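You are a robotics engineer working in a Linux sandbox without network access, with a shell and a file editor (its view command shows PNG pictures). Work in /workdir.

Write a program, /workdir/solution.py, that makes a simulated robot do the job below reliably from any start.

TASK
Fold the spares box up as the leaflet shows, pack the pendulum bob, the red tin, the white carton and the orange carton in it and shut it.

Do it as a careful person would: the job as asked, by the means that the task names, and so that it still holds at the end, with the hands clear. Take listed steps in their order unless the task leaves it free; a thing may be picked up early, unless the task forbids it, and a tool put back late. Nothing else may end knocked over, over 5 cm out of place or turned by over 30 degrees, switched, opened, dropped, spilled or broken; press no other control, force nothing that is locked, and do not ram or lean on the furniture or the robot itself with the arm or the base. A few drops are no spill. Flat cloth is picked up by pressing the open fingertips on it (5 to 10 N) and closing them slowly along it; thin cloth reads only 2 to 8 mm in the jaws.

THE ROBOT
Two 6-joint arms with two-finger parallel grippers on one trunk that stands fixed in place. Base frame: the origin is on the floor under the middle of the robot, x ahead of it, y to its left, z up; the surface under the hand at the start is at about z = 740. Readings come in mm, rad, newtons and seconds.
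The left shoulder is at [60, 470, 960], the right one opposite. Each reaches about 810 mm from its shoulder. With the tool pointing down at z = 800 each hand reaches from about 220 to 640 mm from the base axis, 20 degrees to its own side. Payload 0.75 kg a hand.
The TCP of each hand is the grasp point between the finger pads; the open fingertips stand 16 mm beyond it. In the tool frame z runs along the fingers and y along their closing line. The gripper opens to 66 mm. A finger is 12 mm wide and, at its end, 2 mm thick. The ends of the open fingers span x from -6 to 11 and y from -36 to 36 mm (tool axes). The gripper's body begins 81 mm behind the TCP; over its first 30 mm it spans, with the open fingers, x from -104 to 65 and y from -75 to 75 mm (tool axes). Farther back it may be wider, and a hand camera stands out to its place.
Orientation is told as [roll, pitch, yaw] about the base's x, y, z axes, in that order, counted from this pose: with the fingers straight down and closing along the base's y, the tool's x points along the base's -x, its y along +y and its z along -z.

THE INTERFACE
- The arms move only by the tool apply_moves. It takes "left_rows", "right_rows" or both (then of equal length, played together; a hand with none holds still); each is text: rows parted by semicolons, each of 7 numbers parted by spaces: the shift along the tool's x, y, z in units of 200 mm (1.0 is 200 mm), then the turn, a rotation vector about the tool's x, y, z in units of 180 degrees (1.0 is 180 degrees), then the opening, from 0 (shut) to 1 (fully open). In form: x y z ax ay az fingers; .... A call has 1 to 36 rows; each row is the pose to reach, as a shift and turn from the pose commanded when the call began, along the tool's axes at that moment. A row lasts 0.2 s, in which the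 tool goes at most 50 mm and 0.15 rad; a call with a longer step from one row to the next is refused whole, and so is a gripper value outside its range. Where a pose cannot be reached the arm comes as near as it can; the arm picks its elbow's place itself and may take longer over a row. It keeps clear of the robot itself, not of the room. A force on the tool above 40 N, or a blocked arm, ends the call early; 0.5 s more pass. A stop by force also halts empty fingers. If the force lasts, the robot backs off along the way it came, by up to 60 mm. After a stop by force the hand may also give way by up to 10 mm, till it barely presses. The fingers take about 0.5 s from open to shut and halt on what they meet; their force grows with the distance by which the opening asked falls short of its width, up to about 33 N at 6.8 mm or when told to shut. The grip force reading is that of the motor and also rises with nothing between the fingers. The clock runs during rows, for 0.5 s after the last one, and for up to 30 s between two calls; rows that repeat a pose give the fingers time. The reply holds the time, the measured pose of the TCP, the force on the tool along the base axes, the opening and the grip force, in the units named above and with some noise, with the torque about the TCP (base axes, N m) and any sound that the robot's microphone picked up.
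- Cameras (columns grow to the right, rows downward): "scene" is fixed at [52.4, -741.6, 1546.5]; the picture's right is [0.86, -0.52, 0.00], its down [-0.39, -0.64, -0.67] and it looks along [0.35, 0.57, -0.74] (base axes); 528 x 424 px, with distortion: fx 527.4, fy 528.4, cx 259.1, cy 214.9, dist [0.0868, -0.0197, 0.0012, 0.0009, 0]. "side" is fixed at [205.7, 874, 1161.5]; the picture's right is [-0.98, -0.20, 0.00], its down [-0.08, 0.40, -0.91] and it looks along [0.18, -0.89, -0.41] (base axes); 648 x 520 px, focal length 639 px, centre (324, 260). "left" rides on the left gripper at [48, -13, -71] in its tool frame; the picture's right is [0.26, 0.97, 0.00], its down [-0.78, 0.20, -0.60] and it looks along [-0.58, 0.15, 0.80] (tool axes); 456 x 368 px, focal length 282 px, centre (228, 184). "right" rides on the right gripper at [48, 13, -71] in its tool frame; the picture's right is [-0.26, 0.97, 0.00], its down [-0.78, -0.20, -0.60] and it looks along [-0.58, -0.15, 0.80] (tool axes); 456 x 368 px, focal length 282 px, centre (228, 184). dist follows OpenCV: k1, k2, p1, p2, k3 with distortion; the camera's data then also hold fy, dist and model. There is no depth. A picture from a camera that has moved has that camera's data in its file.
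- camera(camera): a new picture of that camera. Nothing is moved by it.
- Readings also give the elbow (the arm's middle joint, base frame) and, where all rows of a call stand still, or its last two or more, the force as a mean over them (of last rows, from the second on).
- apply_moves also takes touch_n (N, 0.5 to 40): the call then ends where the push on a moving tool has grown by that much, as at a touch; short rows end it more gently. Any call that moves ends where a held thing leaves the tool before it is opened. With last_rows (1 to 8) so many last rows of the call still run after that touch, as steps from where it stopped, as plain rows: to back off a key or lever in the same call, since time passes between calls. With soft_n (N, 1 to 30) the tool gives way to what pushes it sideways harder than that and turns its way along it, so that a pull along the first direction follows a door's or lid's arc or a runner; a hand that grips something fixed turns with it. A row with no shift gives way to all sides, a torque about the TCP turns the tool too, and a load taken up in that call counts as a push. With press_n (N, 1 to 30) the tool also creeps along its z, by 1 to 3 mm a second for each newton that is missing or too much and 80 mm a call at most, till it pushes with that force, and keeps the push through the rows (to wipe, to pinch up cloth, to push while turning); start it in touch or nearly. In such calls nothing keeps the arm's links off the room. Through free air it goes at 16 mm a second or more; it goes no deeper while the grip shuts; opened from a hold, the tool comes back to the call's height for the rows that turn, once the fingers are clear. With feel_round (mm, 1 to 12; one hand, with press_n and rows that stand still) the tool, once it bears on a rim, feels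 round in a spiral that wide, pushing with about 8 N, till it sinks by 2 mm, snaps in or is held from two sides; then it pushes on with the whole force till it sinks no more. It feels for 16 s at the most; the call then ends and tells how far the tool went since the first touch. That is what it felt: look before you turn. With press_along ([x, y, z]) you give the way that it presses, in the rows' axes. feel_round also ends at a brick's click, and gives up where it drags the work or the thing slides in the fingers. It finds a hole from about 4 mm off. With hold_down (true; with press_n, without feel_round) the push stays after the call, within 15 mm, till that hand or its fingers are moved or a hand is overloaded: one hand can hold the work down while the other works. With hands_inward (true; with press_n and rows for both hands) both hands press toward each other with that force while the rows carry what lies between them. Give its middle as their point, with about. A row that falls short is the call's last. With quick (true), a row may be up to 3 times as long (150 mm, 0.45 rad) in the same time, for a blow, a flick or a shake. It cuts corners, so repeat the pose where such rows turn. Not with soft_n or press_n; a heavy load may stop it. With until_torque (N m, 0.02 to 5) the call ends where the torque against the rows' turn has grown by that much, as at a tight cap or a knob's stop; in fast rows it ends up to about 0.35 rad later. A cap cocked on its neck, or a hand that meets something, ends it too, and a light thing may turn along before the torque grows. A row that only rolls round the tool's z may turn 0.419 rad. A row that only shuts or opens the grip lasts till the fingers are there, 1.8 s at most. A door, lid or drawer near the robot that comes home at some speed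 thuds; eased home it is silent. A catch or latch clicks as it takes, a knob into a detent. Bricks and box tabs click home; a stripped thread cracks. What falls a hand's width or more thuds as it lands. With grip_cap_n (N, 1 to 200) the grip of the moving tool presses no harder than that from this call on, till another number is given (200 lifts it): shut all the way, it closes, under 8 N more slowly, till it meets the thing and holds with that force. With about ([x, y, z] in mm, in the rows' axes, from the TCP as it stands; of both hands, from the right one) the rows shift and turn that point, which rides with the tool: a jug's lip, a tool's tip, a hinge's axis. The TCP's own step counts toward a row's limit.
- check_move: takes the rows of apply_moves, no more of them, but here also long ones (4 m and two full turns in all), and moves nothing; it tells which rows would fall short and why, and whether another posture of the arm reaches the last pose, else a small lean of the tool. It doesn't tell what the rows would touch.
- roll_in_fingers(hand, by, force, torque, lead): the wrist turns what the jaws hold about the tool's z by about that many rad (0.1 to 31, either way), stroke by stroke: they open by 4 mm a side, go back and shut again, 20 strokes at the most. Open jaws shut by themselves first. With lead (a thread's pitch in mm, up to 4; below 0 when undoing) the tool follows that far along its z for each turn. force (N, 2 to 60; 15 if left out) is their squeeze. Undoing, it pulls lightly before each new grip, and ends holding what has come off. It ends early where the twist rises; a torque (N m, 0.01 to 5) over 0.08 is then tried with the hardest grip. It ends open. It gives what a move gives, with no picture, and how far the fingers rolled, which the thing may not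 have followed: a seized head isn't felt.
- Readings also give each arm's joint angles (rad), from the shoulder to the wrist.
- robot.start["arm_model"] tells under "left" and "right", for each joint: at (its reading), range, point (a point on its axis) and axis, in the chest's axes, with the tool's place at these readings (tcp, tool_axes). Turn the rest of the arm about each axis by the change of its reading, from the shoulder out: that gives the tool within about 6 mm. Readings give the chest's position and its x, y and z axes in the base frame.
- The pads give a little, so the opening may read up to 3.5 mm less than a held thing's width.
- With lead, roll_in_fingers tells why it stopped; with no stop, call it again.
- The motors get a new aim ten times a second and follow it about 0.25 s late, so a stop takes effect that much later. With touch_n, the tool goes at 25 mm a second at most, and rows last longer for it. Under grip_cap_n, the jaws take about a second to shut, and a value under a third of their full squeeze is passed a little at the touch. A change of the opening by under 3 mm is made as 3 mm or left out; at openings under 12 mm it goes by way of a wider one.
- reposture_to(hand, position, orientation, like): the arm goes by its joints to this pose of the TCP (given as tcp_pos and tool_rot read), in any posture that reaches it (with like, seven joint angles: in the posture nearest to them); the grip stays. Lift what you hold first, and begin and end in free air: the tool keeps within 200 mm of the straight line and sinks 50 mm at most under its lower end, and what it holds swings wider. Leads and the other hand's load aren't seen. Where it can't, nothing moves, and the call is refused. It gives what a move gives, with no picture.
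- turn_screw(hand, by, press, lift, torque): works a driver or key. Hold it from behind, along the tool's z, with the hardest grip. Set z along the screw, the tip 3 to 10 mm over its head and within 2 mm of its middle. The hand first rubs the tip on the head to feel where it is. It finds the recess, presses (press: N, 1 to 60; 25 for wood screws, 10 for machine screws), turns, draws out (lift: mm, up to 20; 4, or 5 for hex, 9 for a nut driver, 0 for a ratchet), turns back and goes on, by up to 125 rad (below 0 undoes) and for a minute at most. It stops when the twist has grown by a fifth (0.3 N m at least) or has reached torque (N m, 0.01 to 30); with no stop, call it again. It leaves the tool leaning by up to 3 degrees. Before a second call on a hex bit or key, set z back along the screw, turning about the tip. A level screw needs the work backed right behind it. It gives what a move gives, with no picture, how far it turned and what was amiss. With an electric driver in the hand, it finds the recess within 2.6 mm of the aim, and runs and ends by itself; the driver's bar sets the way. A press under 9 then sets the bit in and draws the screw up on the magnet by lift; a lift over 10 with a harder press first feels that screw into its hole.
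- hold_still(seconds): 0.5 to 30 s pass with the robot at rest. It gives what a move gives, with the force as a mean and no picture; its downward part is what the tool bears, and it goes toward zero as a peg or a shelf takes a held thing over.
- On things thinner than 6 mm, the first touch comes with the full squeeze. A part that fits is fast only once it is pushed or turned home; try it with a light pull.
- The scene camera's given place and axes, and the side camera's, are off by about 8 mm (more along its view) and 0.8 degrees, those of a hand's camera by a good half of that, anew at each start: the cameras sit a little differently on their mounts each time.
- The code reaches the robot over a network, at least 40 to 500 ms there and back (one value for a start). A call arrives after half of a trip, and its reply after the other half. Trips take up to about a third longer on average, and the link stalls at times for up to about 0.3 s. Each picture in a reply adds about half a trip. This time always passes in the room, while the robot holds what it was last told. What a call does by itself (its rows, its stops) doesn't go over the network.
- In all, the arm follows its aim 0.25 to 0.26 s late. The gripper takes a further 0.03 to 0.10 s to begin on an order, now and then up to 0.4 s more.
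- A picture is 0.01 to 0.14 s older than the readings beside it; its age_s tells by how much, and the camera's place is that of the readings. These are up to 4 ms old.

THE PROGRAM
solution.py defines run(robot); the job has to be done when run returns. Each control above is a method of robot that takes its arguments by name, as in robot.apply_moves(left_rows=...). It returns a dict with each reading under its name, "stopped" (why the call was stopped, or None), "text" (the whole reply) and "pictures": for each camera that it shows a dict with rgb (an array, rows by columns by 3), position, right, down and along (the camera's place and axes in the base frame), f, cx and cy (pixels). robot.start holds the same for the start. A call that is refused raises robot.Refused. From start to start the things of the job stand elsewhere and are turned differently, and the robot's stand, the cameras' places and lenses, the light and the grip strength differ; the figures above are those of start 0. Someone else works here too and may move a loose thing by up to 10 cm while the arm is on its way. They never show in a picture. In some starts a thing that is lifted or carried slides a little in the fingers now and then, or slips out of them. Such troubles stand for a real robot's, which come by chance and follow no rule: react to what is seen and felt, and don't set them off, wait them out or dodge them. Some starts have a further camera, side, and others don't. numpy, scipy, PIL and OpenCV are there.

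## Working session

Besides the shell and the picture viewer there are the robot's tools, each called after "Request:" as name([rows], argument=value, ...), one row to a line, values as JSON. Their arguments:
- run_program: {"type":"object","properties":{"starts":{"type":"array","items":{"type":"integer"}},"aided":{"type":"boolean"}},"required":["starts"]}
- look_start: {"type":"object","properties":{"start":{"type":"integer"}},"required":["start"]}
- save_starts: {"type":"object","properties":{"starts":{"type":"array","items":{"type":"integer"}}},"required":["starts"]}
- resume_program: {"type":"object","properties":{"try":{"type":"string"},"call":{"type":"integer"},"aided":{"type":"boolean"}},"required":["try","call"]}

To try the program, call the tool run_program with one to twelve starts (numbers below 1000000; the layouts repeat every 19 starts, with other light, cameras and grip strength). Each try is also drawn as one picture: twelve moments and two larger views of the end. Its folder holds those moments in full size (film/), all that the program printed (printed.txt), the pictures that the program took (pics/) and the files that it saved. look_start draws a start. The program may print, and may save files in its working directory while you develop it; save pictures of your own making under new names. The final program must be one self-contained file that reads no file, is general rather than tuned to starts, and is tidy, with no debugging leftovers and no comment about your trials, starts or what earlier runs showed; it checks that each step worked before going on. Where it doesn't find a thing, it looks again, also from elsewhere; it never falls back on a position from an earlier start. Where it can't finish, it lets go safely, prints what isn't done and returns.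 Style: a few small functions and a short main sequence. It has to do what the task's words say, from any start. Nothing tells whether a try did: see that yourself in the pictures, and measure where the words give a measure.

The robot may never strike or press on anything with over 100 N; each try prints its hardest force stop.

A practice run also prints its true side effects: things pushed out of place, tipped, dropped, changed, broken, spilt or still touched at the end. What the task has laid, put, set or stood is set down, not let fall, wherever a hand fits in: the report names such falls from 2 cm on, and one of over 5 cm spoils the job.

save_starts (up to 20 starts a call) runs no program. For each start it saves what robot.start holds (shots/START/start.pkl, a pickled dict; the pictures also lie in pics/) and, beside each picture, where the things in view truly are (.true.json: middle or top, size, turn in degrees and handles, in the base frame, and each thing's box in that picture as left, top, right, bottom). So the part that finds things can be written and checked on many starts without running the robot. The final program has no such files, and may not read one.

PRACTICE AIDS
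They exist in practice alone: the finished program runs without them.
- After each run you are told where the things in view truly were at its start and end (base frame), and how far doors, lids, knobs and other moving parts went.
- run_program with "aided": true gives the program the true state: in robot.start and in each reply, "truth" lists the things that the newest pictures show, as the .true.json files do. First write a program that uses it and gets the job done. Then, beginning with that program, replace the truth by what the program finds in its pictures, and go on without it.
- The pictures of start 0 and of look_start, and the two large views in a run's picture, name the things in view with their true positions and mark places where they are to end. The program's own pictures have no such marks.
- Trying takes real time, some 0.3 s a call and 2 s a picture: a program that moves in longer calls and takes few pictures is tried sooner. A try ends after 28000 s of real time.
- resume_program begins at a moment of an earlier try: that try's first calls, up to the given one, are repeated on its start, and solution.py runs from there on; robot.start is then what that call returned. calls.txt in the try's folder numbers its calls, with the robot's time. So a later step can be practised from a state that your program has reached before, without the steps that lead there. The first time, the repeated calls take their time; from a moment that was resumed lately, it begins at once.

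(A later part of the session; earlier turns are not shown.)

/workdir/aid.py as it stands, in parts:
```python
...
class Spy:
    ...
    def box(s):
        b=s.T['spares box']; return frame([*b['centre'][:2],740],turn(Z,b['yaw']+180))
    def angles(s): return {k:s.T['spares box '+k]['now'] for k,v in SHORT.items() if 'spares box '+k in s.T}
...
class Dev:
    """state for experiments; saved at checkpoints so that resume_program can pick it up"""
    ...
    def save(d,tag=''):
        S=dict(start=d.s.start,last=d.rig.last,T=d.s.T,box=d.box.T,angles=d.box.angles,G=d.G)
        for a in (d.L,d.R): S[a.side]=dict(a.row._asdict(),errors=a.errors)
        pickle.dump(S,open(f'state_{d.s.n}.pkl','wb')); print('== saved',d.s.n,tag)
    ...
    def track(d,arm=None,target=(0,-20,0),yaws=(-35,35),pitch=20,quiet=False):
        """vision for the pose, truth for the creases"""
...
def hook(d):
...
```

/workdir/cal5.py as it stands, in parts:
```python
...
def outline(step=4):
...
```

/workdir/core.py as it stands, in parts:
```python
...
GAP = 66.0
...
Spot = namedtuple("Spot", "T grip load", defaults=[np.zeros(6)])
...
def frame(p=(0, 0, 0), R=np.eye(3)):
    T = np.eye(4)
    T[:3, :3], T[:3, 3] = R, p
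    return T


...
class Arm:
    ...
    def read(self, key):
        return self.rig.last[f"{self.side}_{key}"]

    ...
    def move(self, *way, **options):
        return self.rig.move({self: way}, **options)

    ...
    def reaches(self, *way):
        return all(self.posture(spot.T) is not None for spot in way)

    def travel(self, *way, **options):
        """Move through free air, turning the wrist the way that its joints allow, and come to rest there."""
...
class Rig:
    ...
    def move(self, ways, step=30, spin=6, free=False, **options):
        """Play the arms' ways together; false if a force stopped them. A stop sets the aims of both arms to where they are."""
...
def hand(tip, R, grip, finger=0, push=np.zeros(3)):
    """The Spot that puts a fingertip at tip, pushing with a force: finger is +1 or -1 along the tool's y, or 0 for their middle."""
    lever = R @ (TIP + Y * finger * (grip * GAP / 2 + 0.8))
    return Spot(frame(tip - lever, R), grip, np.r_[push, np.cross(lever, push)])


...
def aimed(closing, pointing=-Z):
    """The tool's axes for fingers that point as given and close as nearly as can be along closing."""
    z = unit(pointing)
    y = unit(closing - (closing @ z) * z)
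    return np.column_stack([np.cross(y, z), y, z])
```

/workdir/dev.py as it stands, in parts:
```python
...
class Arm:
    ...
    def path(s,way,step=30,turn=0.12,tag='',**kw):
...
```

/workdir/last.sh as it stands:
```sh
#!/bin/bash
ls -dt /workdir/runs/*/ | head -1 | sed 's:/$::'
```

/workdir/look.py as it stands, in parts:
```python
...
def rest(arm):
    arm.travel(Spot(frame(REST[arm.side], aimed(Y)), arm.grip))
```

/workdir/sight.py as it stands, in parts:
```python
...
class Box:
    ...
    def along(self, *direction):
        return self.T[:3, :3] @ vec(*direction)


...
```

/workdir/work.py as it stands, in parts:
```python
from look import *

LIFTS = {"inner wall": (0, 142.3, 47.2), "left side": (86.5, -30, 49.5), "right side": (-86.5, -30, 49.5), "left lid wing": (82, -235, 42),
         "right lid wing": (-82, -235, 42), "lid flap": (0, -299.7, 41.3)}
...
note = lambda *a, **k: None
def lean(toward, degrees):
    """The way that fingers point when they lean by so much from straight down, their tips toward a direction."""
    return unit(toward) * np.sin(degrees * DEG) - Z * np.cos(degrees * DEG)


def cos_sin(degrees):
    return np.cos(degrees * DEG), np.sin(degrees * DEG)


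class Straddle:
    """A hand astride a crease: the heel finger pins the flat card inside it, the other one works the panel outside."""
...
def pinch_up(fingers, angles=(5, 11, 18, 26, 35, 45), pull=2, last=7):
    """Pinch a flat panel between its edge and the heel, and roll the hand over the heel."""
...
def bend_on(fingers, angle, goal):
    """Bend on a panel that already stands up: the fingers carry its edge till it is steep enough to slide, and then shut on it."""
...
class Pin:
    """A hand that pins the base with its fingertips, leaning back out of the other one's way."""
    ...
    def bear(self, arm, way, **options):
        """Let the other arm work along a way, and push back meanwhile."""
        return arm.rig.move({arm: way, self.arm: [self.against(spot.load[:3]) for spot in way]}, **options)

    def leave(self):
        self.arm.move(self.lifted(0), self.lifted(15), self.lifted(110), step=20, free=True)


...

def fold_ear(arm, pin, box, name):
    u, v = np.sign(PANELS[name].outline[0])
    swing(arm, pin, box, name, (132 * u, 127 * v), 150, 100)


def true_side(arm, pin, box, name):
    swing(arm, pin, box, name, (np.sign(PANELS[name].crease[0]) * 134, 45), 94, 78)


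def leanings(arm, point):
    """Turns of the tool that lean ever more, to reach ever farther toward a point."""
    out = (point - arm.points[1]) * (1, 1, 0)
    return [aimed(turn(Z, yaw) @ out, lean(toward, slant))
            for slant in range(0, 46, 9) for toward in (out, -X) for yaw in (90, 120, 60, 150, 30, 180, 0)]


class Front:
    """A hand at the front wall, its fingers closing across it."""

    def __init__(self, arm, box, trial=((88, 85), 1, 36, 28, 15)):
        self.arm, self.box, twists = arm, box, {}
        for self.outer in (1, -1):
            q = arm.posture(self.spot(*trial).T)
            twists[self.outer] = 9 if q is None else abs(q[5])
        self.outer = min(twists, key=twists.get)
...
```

```bash
cd /workdir; python3 - <<'E'
s=open('work.py').read()
a=s.index('def fold_ear'); b=s.index('def true_side')
s=s[:a]+'''def fold_ear(arm, pin, box, name):
    """Take an ear loosely between the fingers and twist it round, far enough for it to spring back square."""
    u, v = np.sign(PANELS[name].outline[0])
    hinge = box.at(88 * u, 83.3 * v, 24)

    def spot(bend, width, lift=0):
        c, s = cos_sin(bend)
        R = aimed(sign * box.along(u * c, v * s, 0), lean((hinge - arm.points[1]) * (1, 1, 0), slant))
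        return hand(hinge + box.along(-42 * u * s, 42 * v * c, lift), R, width / GAP)
    start = box.angles[name]
    for slant, sign in product(range(0, 30, 5), (1, -1)):
        way = [spot(bend, 8) for bend in np.linspace(start, 160, 24)]
        if arm.reaches(spot(start, 26, 65), *way):
            break
    arm.travel(spot(start, 26, 65))
    arm.move(spot(start, 26), spot(start, 8), spot(start, 8), step=14)
    for k in (0, 8, 16):
        pin.bear(arm, way[k:k + 8], spin=7.5)
        note(name, f"bent {slant}")
    pin.bear(arm, [spot(bend, 8) for bend in np.linspace(150, 82, 11)] + [spot(82, 24)] * 2, spin=7.5)
    arm.move(spot(82, 24, 65), free=True)


'''+s[b:]
s=s.replace("from look import *\n","from look import *\nfrom itertools import product\n")
open('work.py','w').write(s)
E
cat > solution.py <<'E'
import sys; sys.path.insert(0,'/workdir')
from aid import *
from work import *
import work
@guard
def run(s):
    d=Dev(s,('065_start14',416)); R,L=d.R,d.L; hook(d); s.hide=('RF','LF','F','T','I'); n=work.note
    L.move(Spot(frame(Z*90)@L.pose,L.grip),free=True); rest(L)
    R.move(Spot(frame(Z*90)@R.pose,R.grip),free=True); d.track(target=(0,-70,0))
    pin=Pin(L,d.box,(0,20),(0,1),30); d.arm=R
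    fold_ear(R,pin,d.box,'right back ear'); pin.leave(); rest(L); d.track(target=(0,-170,0)); d.save()
    name='left lid wing'
    pinch_up(Straddle(R,d.box,name)); d.track(target=(0,-220,0)); d.save()
    bend_on(Straddle(R,d.box,name),d.box.angles[name],135); d.track(target=(0,-220,0)); d.save()
    bend_on(Straddle(R,d.box,name),d.box.angles[name],170); d.track(target=(0,-220,0)); d.save()
E
```

```text
(no output)
```

Request:
resume_program(try="065_start14", call=416, aided=true)

```text
start 14: the program ran to its end; ended at 863 s after 83 calls; force stops 0; side effects: none; picture: runs/066_start14/film.png
truly, at the start (base frame, mm): spares box middle [365.0, -130.0, 741.0], turned 171.0 degrees; pendulum bob middle [343.0, 99.0, 749.0], turned -134.0 degrees; spares box inside top [365.0, -131.0, 743.0], turned 171.0 degrees; red tin middle [439.0, 160.0, 749.0], turned 12.0 degrees; white carton middle [322.0, 244.0, 749.0], turned 73.0 degrees; orange carton middle [583.0, -30.0, 750.0], turned -1.0 degrees; spares box right side middle [255.0, -112.0, 741.0], turned to 0.0 degrees (shut 90.0, open 0.0); spares box back wall middle [348.0, -240.0, 741.0], turned to -0.0 degrees (shut 90.0, open 0.0); spares box front wall middle [382.0, -20.0, 741.0], turned to -0.0 degrees (shut 90.0, open 0.0); spares box right back ear middle [238.0, -222.0, 741.0], turned to 0.0 degrees (shut 90.0, open 0.0); spares box left side middle [475.0, -147.0, 741.0], turned to 0.0 degrees (shut 90.0, open 0.0); spares box right front ear middle [273.0, -1.0, 741.0], turned to -0.0 degrees (shut 90.0, open 0.0); spares box wall top middle [387.0, 8.0, 741.0], turned to -0.0 degrees (shut 90.0, open 0.0); spares box left back ear middle [458.0, -256.0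, 741.0], turned to 0.0 degrees (shut 90.0, open 0.0); spares box inner wall middle [391.0, 35.0, 741.0], turned to 0.0 degrees (shut 90.0, open 0.0); spares box left front ear middle [492.0, -36.0, 741.0], turned to -0.0 degrees (shut 90.0, open 0.0)
truly, at the end (base frame, mm): spares box middle [378.0, -102.0, 742.0], turned 178.0 degrees; pendulum bob middle [343.0, 110.0, 749.0], turned -132.0 degrees; spares box inside top [378.0, -104.0, 743.0], turned 178.0 degrees; red tin middle [439.0, 160.0, 749.0], turned 12.0 degrees; white carton middle [322.0, 244.0, 749.0], turned 73.0 degrees; orange carton middle [583.0, -30.0, 750.0], turned -1.0 degrees; pendulum spider middle [452.0, 330.0, 765.0], turned -92.0 degrees; spares box right lid wing middle [271.0, -320.0, 742.0], turned to 0.6 degrees (shut 90.0, open 0.0); spares box lid middle [372.0, -319.0, 741.0], turned to 0.0 degrees (shut 90.0, open 0.0); spares box lid flap middle [369.0, -421.0, 742.0], turned to 0.5 degrees (shut 90.0, open 0.0); spares box right back ear middle [315.0, -190.0, 767.0], turned to 76.8 degrees (shut 90.0, open 0.0); spares box back wall middle [375.0, -213.0, 742.0], turned to -0.0 degrees (shut 90.0, open 0.0); spares box left lid wing middle [473.0, -325.0, 745.0], turned to 11.1 degrees (shut 90.0, open 0.0); spares box left back ear middle [435.0, -191.0, 767.0], turned to 81.1 degrees (shut 90.0, open 0.0); spares box wall top middle [380.0, -19.0, 791.0], turned to 80.7 degrees (shut 90.0, open 0.0); spares box front wall middle [380.0, -15.0, 766.0], turned to 89.5 degrees (shut 90.0, open 0.0)
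truly, parts that move: spares box right side turns from 90 (shut) to 0 (open) degrees: 0 at the start, 0 to 90.1 on the way, 88.7 at the end; spares box back wall turns from 90 (shut) to 0 (open) degrees: -0 at the start, -0.2 to 0.3 on the way, -0 at the end; spares box front wall turns from 90 (shut) to 0 (open) degrees: -0 at the start, -0 to 91.2 on the way, 89.5 at the end; spares box right back ear turns from 90 (shut) to 0 (open) degrees: 0 at the start, 0 to 146.3 on the way, 76.8 at the end; spares box left side turns from 90 (shut) to 0 (open) degrees: 0 at the start, 0 to 90 on the way, 88.7 at the end; spares box right front ear turns from 90 (shut) to 0 (open) degrees: -0 at the start, -0 to 106.4 on the way, 89.7 at the end; spares box wall top turns from 90 (shut) to 0 (open) degrees: -0 at the start, -0 to 97.6 on the way, 80.7 at the end; spares box left back ear turns from 90 (shut) to 0 (open) degrees: 0 at the start, 0 to 81.2 on the way, 81.1 at the end
```

```bash
cd /workdir; cat $(./last.sh)/log.txt
```

```text
423 track [-2.4 -1.8  0.4  0.  -0.1  0.8] 428 {'F': -0.4, 'T': -0.1, 'I': 0.0, 'RS': 0.1, 'LS': -1.5, 'RF': 0.1, 'LF': -0.0, 'LB': -1.1} box 388 -107 2 | RS=88.7 LS=88.7 LB=81.1
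429 RB bent 0 [ -51.9 -107.7   24.8] [ -58.3 -115.3   24.8] [ 1 -3 15] [-8 -7  2] g 8.4 0.5 box 388 -106 2 | RS=88.7 LS=88.7 RB=42.6 LB=81.1 
431 RB bent 0 [-46.  -68.7  24.7] [-43.5 -78.4  24.7] [ 1 -3 14] [-7 -9  2] g 8.4 0.5 box 388 -106 2 | RS=88.7 LS=88.7 RB=97.5 LB=81.1 
433 RB bent 0 [-69.1 -45.4  23.9] [-60.3 -48.7  24.1] [-3  3 14] [13 10 -6] g 7.8 0.0 box 388 -106 2 | RS=88.6 LS=88.7 RB=146.3 LB=81.1 
441 track [-0.4 -0.9  0.   0.   0.   0.5] 331 {'F': 0.0, 'T': 0.0, 'I': 0.0, 'RS': -1.5, 'LS': -0.4, 'RF': 0.0, 'LF': 0.0, 'RB': 0.0, 'LB': -0.0} box 388 -105 2 | RS=88.6 LS~88.7 RB=77.0 LB=81.1
== saved 441 
444 LW press A [-15.2   3.9] B [45.7  0.1] phi 0.6 g 60.4/59.4 N 0.0 [-14  -5  17] 388 -105 2  
446 LW pinch A [-5.5  2.3] B [41.7  0.4] phi 1.2 g 43.4/45.6 N 7.8 [10  2 14] 388 -105 2  
448 LW 5 A [-4.2  2.5] B [41.7  3.2] phi 5.0 g 40.3/44.3 N 13.3 [12  2 12] 388 -105 2  
450 LW 11 A [-4.5  2.5] B [40.8  7.2] phi 10.6 g 40.3/44.0 N 11.8 [13  3 10] 388 -105 2  
452 LW 18 A [-4.6  2.4] B [39.8 11.7] phi 17.2 g 40.3/43.7 N 11.3 [13  3 11] 388 -105 2  
454 LW 26 A [-3.   3.2] B [34.1 15.7] phi 2.2 g 37.2/37.5 N 0.1 [11  4 10] 387 -105 2  
456 LW open A [-9.5 11.4] B [54.3 33.6] phi 2.2 g 66.0/65.9 N 0.0 [-5 -2 -4] 383 -102 1  
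461 track [ 0.3 -0.1  0.4 -0.  -0.  -0.3] 360 {'F': 0.0, 'T': 0.0, 'I': 0.0, 'RS': -1.9, 'LS': -0.6, 'RF': 0.0, 'LF': 0.0, 'RB': -0.1, 'LB': -0.0, 'LW': -1.1} box 383 -102 1 | RS~88.7 LS~88.7 RB=76.9 LB=81.1 LW=2.2
== saved 461 
464 LW press A [-19.7   2.9] B [47.7  0.6] phi 2.2 g 66.0/65.9 N 0.0 [-4 -1 13] 383 -102 1  
466 LW pinch A [-18.5   2.1] B [42.5  0.2] phi 3.0 g 56.1/59.4 N 9.5 [11  2 12] 385 -102 1  
468 LW 1 A [-17.    3.4] B [32.6 23.2] phi 7.4 g 53.0/51.8 N 0.1 [8 3 8] 383 -102 0  
470 LW 8 A [-20.8   4.4] B [15.3 37.7] phi 7.4 g 46.7/47.5 N 0.0 [ 6  2 11] 381 -102 0  
472 LW open A [-23.5   8.8] B [24.7 56. ] phi 7.4 g 66.0/65.9 N 0.1 [ 1  0 -6] 381 -102 0  
477 track [ 0.2 -0.7  0.3 -0.  -0.  -0.3] 365 {'F': 0.0, 'T': 0.0, 'I': 0.0, 'RS': -1.0, 'LS': 0.8, 'RF': 0.0, 'LF': 0.0, 'RB': -0.0, 'LB': -0.0, 'LW': -0.7} box 381 -102 0 | RS~88.7 LS~88.7 RB=76.9 LB=81.1 LW=7.4
== saved 477 
480 LW press A [-20.4   2.3] B [47.1 -0.1] phi 7.4 g 66.0/65.9 N 0.0 [ 2  2 16] 381 -102 0  
482 LW pinch A [-18.5   2.7] B [42.2  1.2] phi 8.5 g 56.1/59.1 N 9.8 [12  3 12] 383 -101 0  
484 LW 1 A [-17.2   3.5] B [33.3 24. ] phi 11.1 g 52.2/52.9 N 0.1 [9 3 7] 381 -101 -1 
486 LW 8 A [-21.1   4.2] B [ 9.9 36.2] phi 11.1 g 43.9/42.9 N 0.0 [ 5  3 11] 379 -102 -1 
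488 LW 15 A [-21.4   3.1] B [-1.6 22.1] phi 11.1 g 28.0/25.9 N 0.1 [ 5  0 10] 379 -102 -1 
490 LW 22 A [-20.2   2.7] B [-13.2   9.5] phi 11.1 g 8.6/8.1 N 0.1 [ 6  2 13] 380 -102 -1 
492 LW 29 A [-20.2   3.2] B [-11.1  12.1] phi 11.1 g 7.3/11.1 N 0.2 [ 5  0 10] 379 -102 -1 
494 LW open A [-23.7   7.8] B [24.5 55.2] phi 11.1 g 66.0/65.9 N 0.0 [-2  1 -7] 378 -102 -2 
499 track [-0.2 -0.4  0.5 -0.1 -0.   0.6] 384 {'F': 0.0, 'T': 0.0, 'I': 0.0, 'RS': -0.8, 'LS': 0.1, 'RF': 0.0, 'LF': 0.0, 'RB': -0.0, 'LB': 0.0, 'LW': -0.6} box 378 -102 -2 | RS~88.7 LS~88.7 RB=76.8 LB=81.1 LW=11.1
== saved 499 
```

```bash
cd /workdir; ls; wc -l *.py
```

```text
__pycache__
aid.py
boxfit.py
cal3.py
cal4.py
cal5.py
cal_fit.pkl
calan.py
calan2.py
colstat.py
core.py
dev.py
fold.py
fran.py
kan.py
last.sh
layouts.py
look.py
mont.py
off.py
old
pics
runs
shots
sight.py
solution.py
start0
strip.py
t_cal.py
t_search.py
tips.py
v
viz.py
work.py
   94 aid.py
   80 boxfit.py
   42 cal3.py
   17 cal4.py
   69 cal5.py
   11 calan.py
   31 calan2.py
   19 colstat.py
  260 core.py
  113 dev.py
  129 fold.py
   21 fran.py
    6 kan.py
   26 layouts.py
   50 look.py
   16 mont.py
    8 off.py
  240 sight.py
   15 solution.py
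    7 strip.py
   11 t_cal.py
   12 t_search.py
   21 tips.py
   26 viz.py
  306 work.py
 1630 total
```

```bash
cd /workdir; cat core.py
```

```text
import re
from collections import Counter, namedtuple

import numpy as np
import cv2
from scipy.spatial.transform import Rotation

DEG = np.pi / 180
X, Y, Z = np.eye(3)
TABLE = 740.0
JOINTS = [0, 1, 3, 4, 5, 6]
GAP = 66.0
TIP = np.array([2.7, 0.0, 16.0])
STIFFNESS = np.array([82, 295, 283, 46, 60, 15])
STAND = (195, 860)
HULL = np.array([(x, y, z) for y0, z, xs in ((36, 16, (-2, 8)), (75, -75, (-30, 35)), (25, -65, (65,)), (25, -90, (-104,)), (30, -200, (-30, 30)))
                 for x in xs for y in (-y0, y0)], float)
Row = namedtuple("Row", "aim grip sense wanted load")
Spot = namedtuple("Spot", "T grip load", defaults=[np.zeros(6)])


def vec(*a):
    return np.array(a, float)


def unit(a):
    return a / np.linalg.norm(a)


def turn(axis, degrees):
    return cv2.Rodrigues(unit(vec(*axis)) * degrees * DEG)[0]


def rotvec(R):
    return Rotation.from_matrix(R).as_rotvec()


def frame(p=(0, 0, 0), R=np.eye(3)):
    T = np.eye(4)
    T[:3, :3], T[:3, 3] = R, p
    return T


def twist(x):
    return frame(x[:3], cv2.Rodrigues(vec(*x[3:6]))[0])


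def untwist(T):
    return np.r_[T[:3, 3], rotvec(T[:3, :3])]


def camera_frame(picture):
    axes = np.column_stack([picture[name] for name in ("right", "down", "along")])
    return frame(picture["position"], Rotation.from_matrix(axes).as_matrix())


def inv(T):
    return frame(-T[:3, :3].T @ T[:3, 3], T[:3, :3].T)


def put(T, points):
    return np.asarray(points, float) @ T[:3, :3].T + T[:3, 3]


def about(point, R):
    return frame(point - R @ point, R)


def blend(A, B, t):
    R = A[:3, :3] @ cv2.Rodrigues(t * rotvec(A[:3, :3].T @ B[:3, :3]))[0]
    return frame(A[:3, 3] + t * (B[:3, 3] - A[:3, 3]), R)


def clear_of_stand(T):
    points = put(T, HULL)
    return bool(np.all((points[:, 0] > STAND[0]) | (points[:, 2] > STAND[1])))


class Arm:
    """One arm: its kinematics, the errors of its readings, and moves that allow for joint friction."""

    def __init__(self, rig, side):
        model = rig.robot.start["arm_model"][side]
        chest = vec(*rig.robot.start["chest position"])
        self.rig, self.side = rig, side
        self.zero = vec(*model["at"])[JOINTS]
        self.limits = np.array(model["range"])[JOINTS]
        self.points = np.array(model["point"])[JOINTS] + chest
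        self.axes = np.array([unit(vec(*a)) for a in np.array(model["axis"])[JOINTS]])
        self.home = frame(model["tcp"] + chest, Rotation.from_matrix(np.array(model["tool_axes"]).T).as_matrix())
        self.errors = np.zeros(17)
        self.mount = inv(self.forward(self.q)[0]) @ camera_frame(rig.robot.start["pictures"][side])
        self.row = Row(self.q, 1.0, np.zeros(6), self.q, np.zeros(6))

    def read(self, key):
        return self.rig.last[f"{self.side}_{key}"]

    @property
    def q(self):
        return vec(*self.read("joint angles"))[JOINTS]

    @property
    def grip(self):
        return self.row.grip

    @property
    def pose(self):
        return self.truly(self.q)[0]

    def truly(self, q, errors=None):
        """Where the tool really is at readings q, and its Jacobian: the errors are joint offsets, then the shoulder's shift and tilt."""
        errors = self.errors if errors is None else errors
        T, J, _ = self.forward(q + errors[:6])
        return frame(self.points[1]) @ twist([*errors[6:11], 0]) @ frame(-self.points[1]) @ T, J

    def eye(self, q, errors=None):
        """Where the hand's camera really is at readings q: the last six errors are those of its mount."""
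        errors = self.errors if errors is None else errors
        return self.truly(q, errors)[0] @ self.mount @ twist(errors[11:])

    def forward(self, q):
        T, points, axes = np.eye(4), np.zeros((6, 3)), np.zeros((6, 3))
        for j in range(6):
            points[j], axes[j] = put(T, self.points[j]), T[:3, :3] @ self.axes[j]
            T = T @ about(self.points[j], cv2.Rodrigues(self.axes[j] * (q[j] - self.zero[j]))[0])
        T = T @ self.home
        return T, np.vstack([np.cross(axes, T[:3, 3] - points).T, axes.T]), points

    def solve(self, goal, q):
        """Joint readings near q that put the tool truly at goal, and what is left over in mm."""
        weight = vec(1, 1, 1, 150, 150, 150)
        for _ in range(40):
            T, J = self.truly(q)
            miss = weight * np.r_[goal[:3, 3] - T[:3, 3], rotvec(goal[:3, :3] @ T[:3, :3].T)]
            if np.linalg.norm(miss) < 0.05:
                break
            J = J * weight[:, None]
            dq = np.linalg.solve(J.T @ J + 20 * np.eye(6), J.T @ miss)
            q = np.clip(q + dq * min(1, 0.3 / np.abs(dq).max()), self.limits[:, 0] + 0.04, self.limits[:, 1] - 0.04)
        return q, np.linalg.norm(miss)

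    def lag(self, q, sense, press=0):
        """By how much each joint trails its aim when it has last moved in the given sense; pressing down takes weight off the gears."""
        points = self.forward(q)[2]
        reach, borne = np.linalg.norm((points[4] - points[1])[:2]) / 500, max(0.2, abs(1 - press / 14))
        return sense * vec(3, 12 * reach * borne, 8.5 * borne, 4.5, 4.5, 4.5) / 1000 + vec(0, -2 * reach, 0, 0, -1, 0) / 1000

    def plan(self, way, step, spin, slack):
        """Joint aims along straight lines through way, a list of Spots."""
        rows = [self.row]
        last = Spot(self.truly(self.row.wanted)[0], self.grip, self.row.load)
        for goal in way:
            count = max(rows_between(last.T, goal.T, step, spin), int(np.ceil(np.linalg.norm((goal.load - last.load)[:3]) / 10)))
            for t in np.arange(1, count + 1) / count:
                q, miss = self.solve(blend(last.T, goal.T, t), rows[-1].wanted)
                if miss > slack:
                    raise Stuck(f"the {self.side} hand cannot reach {goal.T[:3, 3].round()}")
                sense = np.clip(rows[-1].sense + (q - rows[-1].wanted) / 0.001, -1, 1)
                load = last.load + t * (goal.load - last.load)
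                aim = q + self.lag(q, sense, -load[2]) + self.truly(q)[1].T @ load / 1000 / STIFFNESS
                rows += self.toward(rows[-1].aim, Row(aim, last.grip + t * (goal.grip - last.grip), sense, q, load))
            last = goal
        return rows[1:]

    def toward(self, aim, row):
        """Rows that are short enough, from an aim to a row."""
        parts = rows_between(self.forward(aim)[0], self.forward(row.aim)[0], 46, 8)
        return [row._replace(aim=aim + share * (row.aim - aim)) for share in np.arange(1, parts + 1) / parts]

    def text(self, rows):
        back, lines = inv(self.forward(self.row.aim)[0]), []
        for row in rows:
            T = back @ self.forward(row.aim)[0]
            lines.append(" ".join(f"{x:.6f}" for x in [*T[:3, 3] / 200, *rotvec(T[:3, :3]) / np.pi, np.clip(row.grip, 0, 1)]))
        return ";".join(lines)

    def move(self, *way, **options):
        return self.rig.move({self: way}, **options)

    def posture(self, T):
        """Joint readings that put the tool at T with the wrist well inside its range, or None."""
        heading = np.arctan2(*(T[:2, 3] - self.points[1, :2])[::-1]) * self.axes[0, 2]
        q = vec(heading, 0.5, 1.4, 0, 1.2, 0)
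        tilt = self.truly(q)[0][:3, :3].T @ T[:3, :3]
        q[5] = np.arctan2(tilt[1, 0] - tilt[0, 1], tilt[0, 0] + tilt[1, 1]) * np.sign(self.axes[5] @ self.home[:3, 2])
        q, miss = self.solve(T, q)
        return q if miss < 1 and q[4] > 0.3 and abs(q[5]) < 2.9 and clear_of_stand(T) else None

    def reaches(self, *way):
        return all(self.posture(spot.T) is not None for spot in way)

    def travel(self, *way, **options):
        """Move through free air, turning the wrist the way that its joints allow, and come to rest there."""
        q, grip, legs = self.row.wanted, self.grip, []
        for spot in way:
            goal = self.posture(spot.T)
            if goal is None:
                raise Stuck(f"the {self.side} hand cannot reach {spot.T[:3, 3].round()}")
            start, count = self.truly(q)[0][:3, 3], int(abs(goal - q).max() / 0.6) + 1
            for t in np.arange(1, count + 1) / count:
                R = self.truly(q + t * (goal - q))[0][:3, :3]
                legs.append(Spot(frame(start + t * (spot.T[:3, 3] - start), R), grip + t * (spot.grip - grip)))
            q, grip = goal, spot.grip
        return self.move(*legs, legs[-1], step=40, spin=7.5, free=True, **options)


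def rows_between(A, B, step, spin):
    shift, angle = np.linalg.norm(B[:3, 3] - A[:3, 3]), np.linalg.norm(rotvec(A[:3, :3].T @ B[:3, :3]))
    return int(max(shift / step, angle / (spin * DEG))) + 1


class Stuck(Exception):
    """The job cannot go on."""


class Rig:
    """The robot with its two arms and its newest readings."""

    def __init__(self, robot):
        self.robot, self.last = robot, robot.start
        self.left, self.right = Arm(self, "left"), Arm(self, "right")

    def move(self, ways, step=30, spin=6, free=False, **options):
        """Play the arms' ways together; false if a force stopped them. A stop sets the aims of both arms to where they are."""
        plans = {arm: arm.plan(way, step, spin, 50 if free else 4) for arm, way in ways.items()}
        while any(plans.values()):
            length = min(36, max(map(len, plans.values())))
            part = {arm: (rows + [rows[-1] if rows else arm.row] * length)[:length] for arm, rows in plans.items()}
            self.last = self.robot.apply_moves(**{f"{arm.side}_rows": arm.text(rows) for arm, rows in part.items()}, **options)
            stopped = self.last["stopped"]
            slipped = re.search(r"row (\d+).*held thing", stopped or "")
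            done = int(slipped[1]) if slipped else length
            for arm, rows in part.items():
                arm.row, plans[arm] = rows[done - 1], plans[arm][done:]
            for arm in (self.left, self.right) if stopped else ():
                if slipped:
                    plans[arm] = arm.toward(arm.q, arm.row) + plans.get(arm, [])
                arm.row = arm.row._replace(aim=arm.q, wanted=arm.q, load=np.zeros(6))
            if stopped and not slipped:
                return False
        for arm in ways if free else ():
            arm.row = arm.row._replace(aim=arm.q + arm.lag(arm.q, arm.row.sense), wanted=arm.q, load=np.zeros(6))
        return True


def hand(tip, R, grip, finger=0, push=np.zeros(3)):
    """The Spot that puts a fingertip at tip, pushing with a force: finger is +1 or -1 along the tool's y, or 0 for their middle."""
    lever = R @ (TIP + Y * finger * (grip * GAP / 2 + 0.8))
    return Spot(frame(tip - lever, R), grip, np.r_[push, np.cross(lever, push)])


def tip_of(T, grip, finger=0):
    return put(T, TIP + Y * finger * (grip * GAP / 2 + 0.8))


def aimed(closing, pointing=-Z):
    """The tool's axes for fingers that point as given and close as nearly as can be along closing."""
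    z = unit(pointing)
    y = unit(closing - (closing @ z) * z)
    return np.column_stack([np.cross(y, z), y, z])
```

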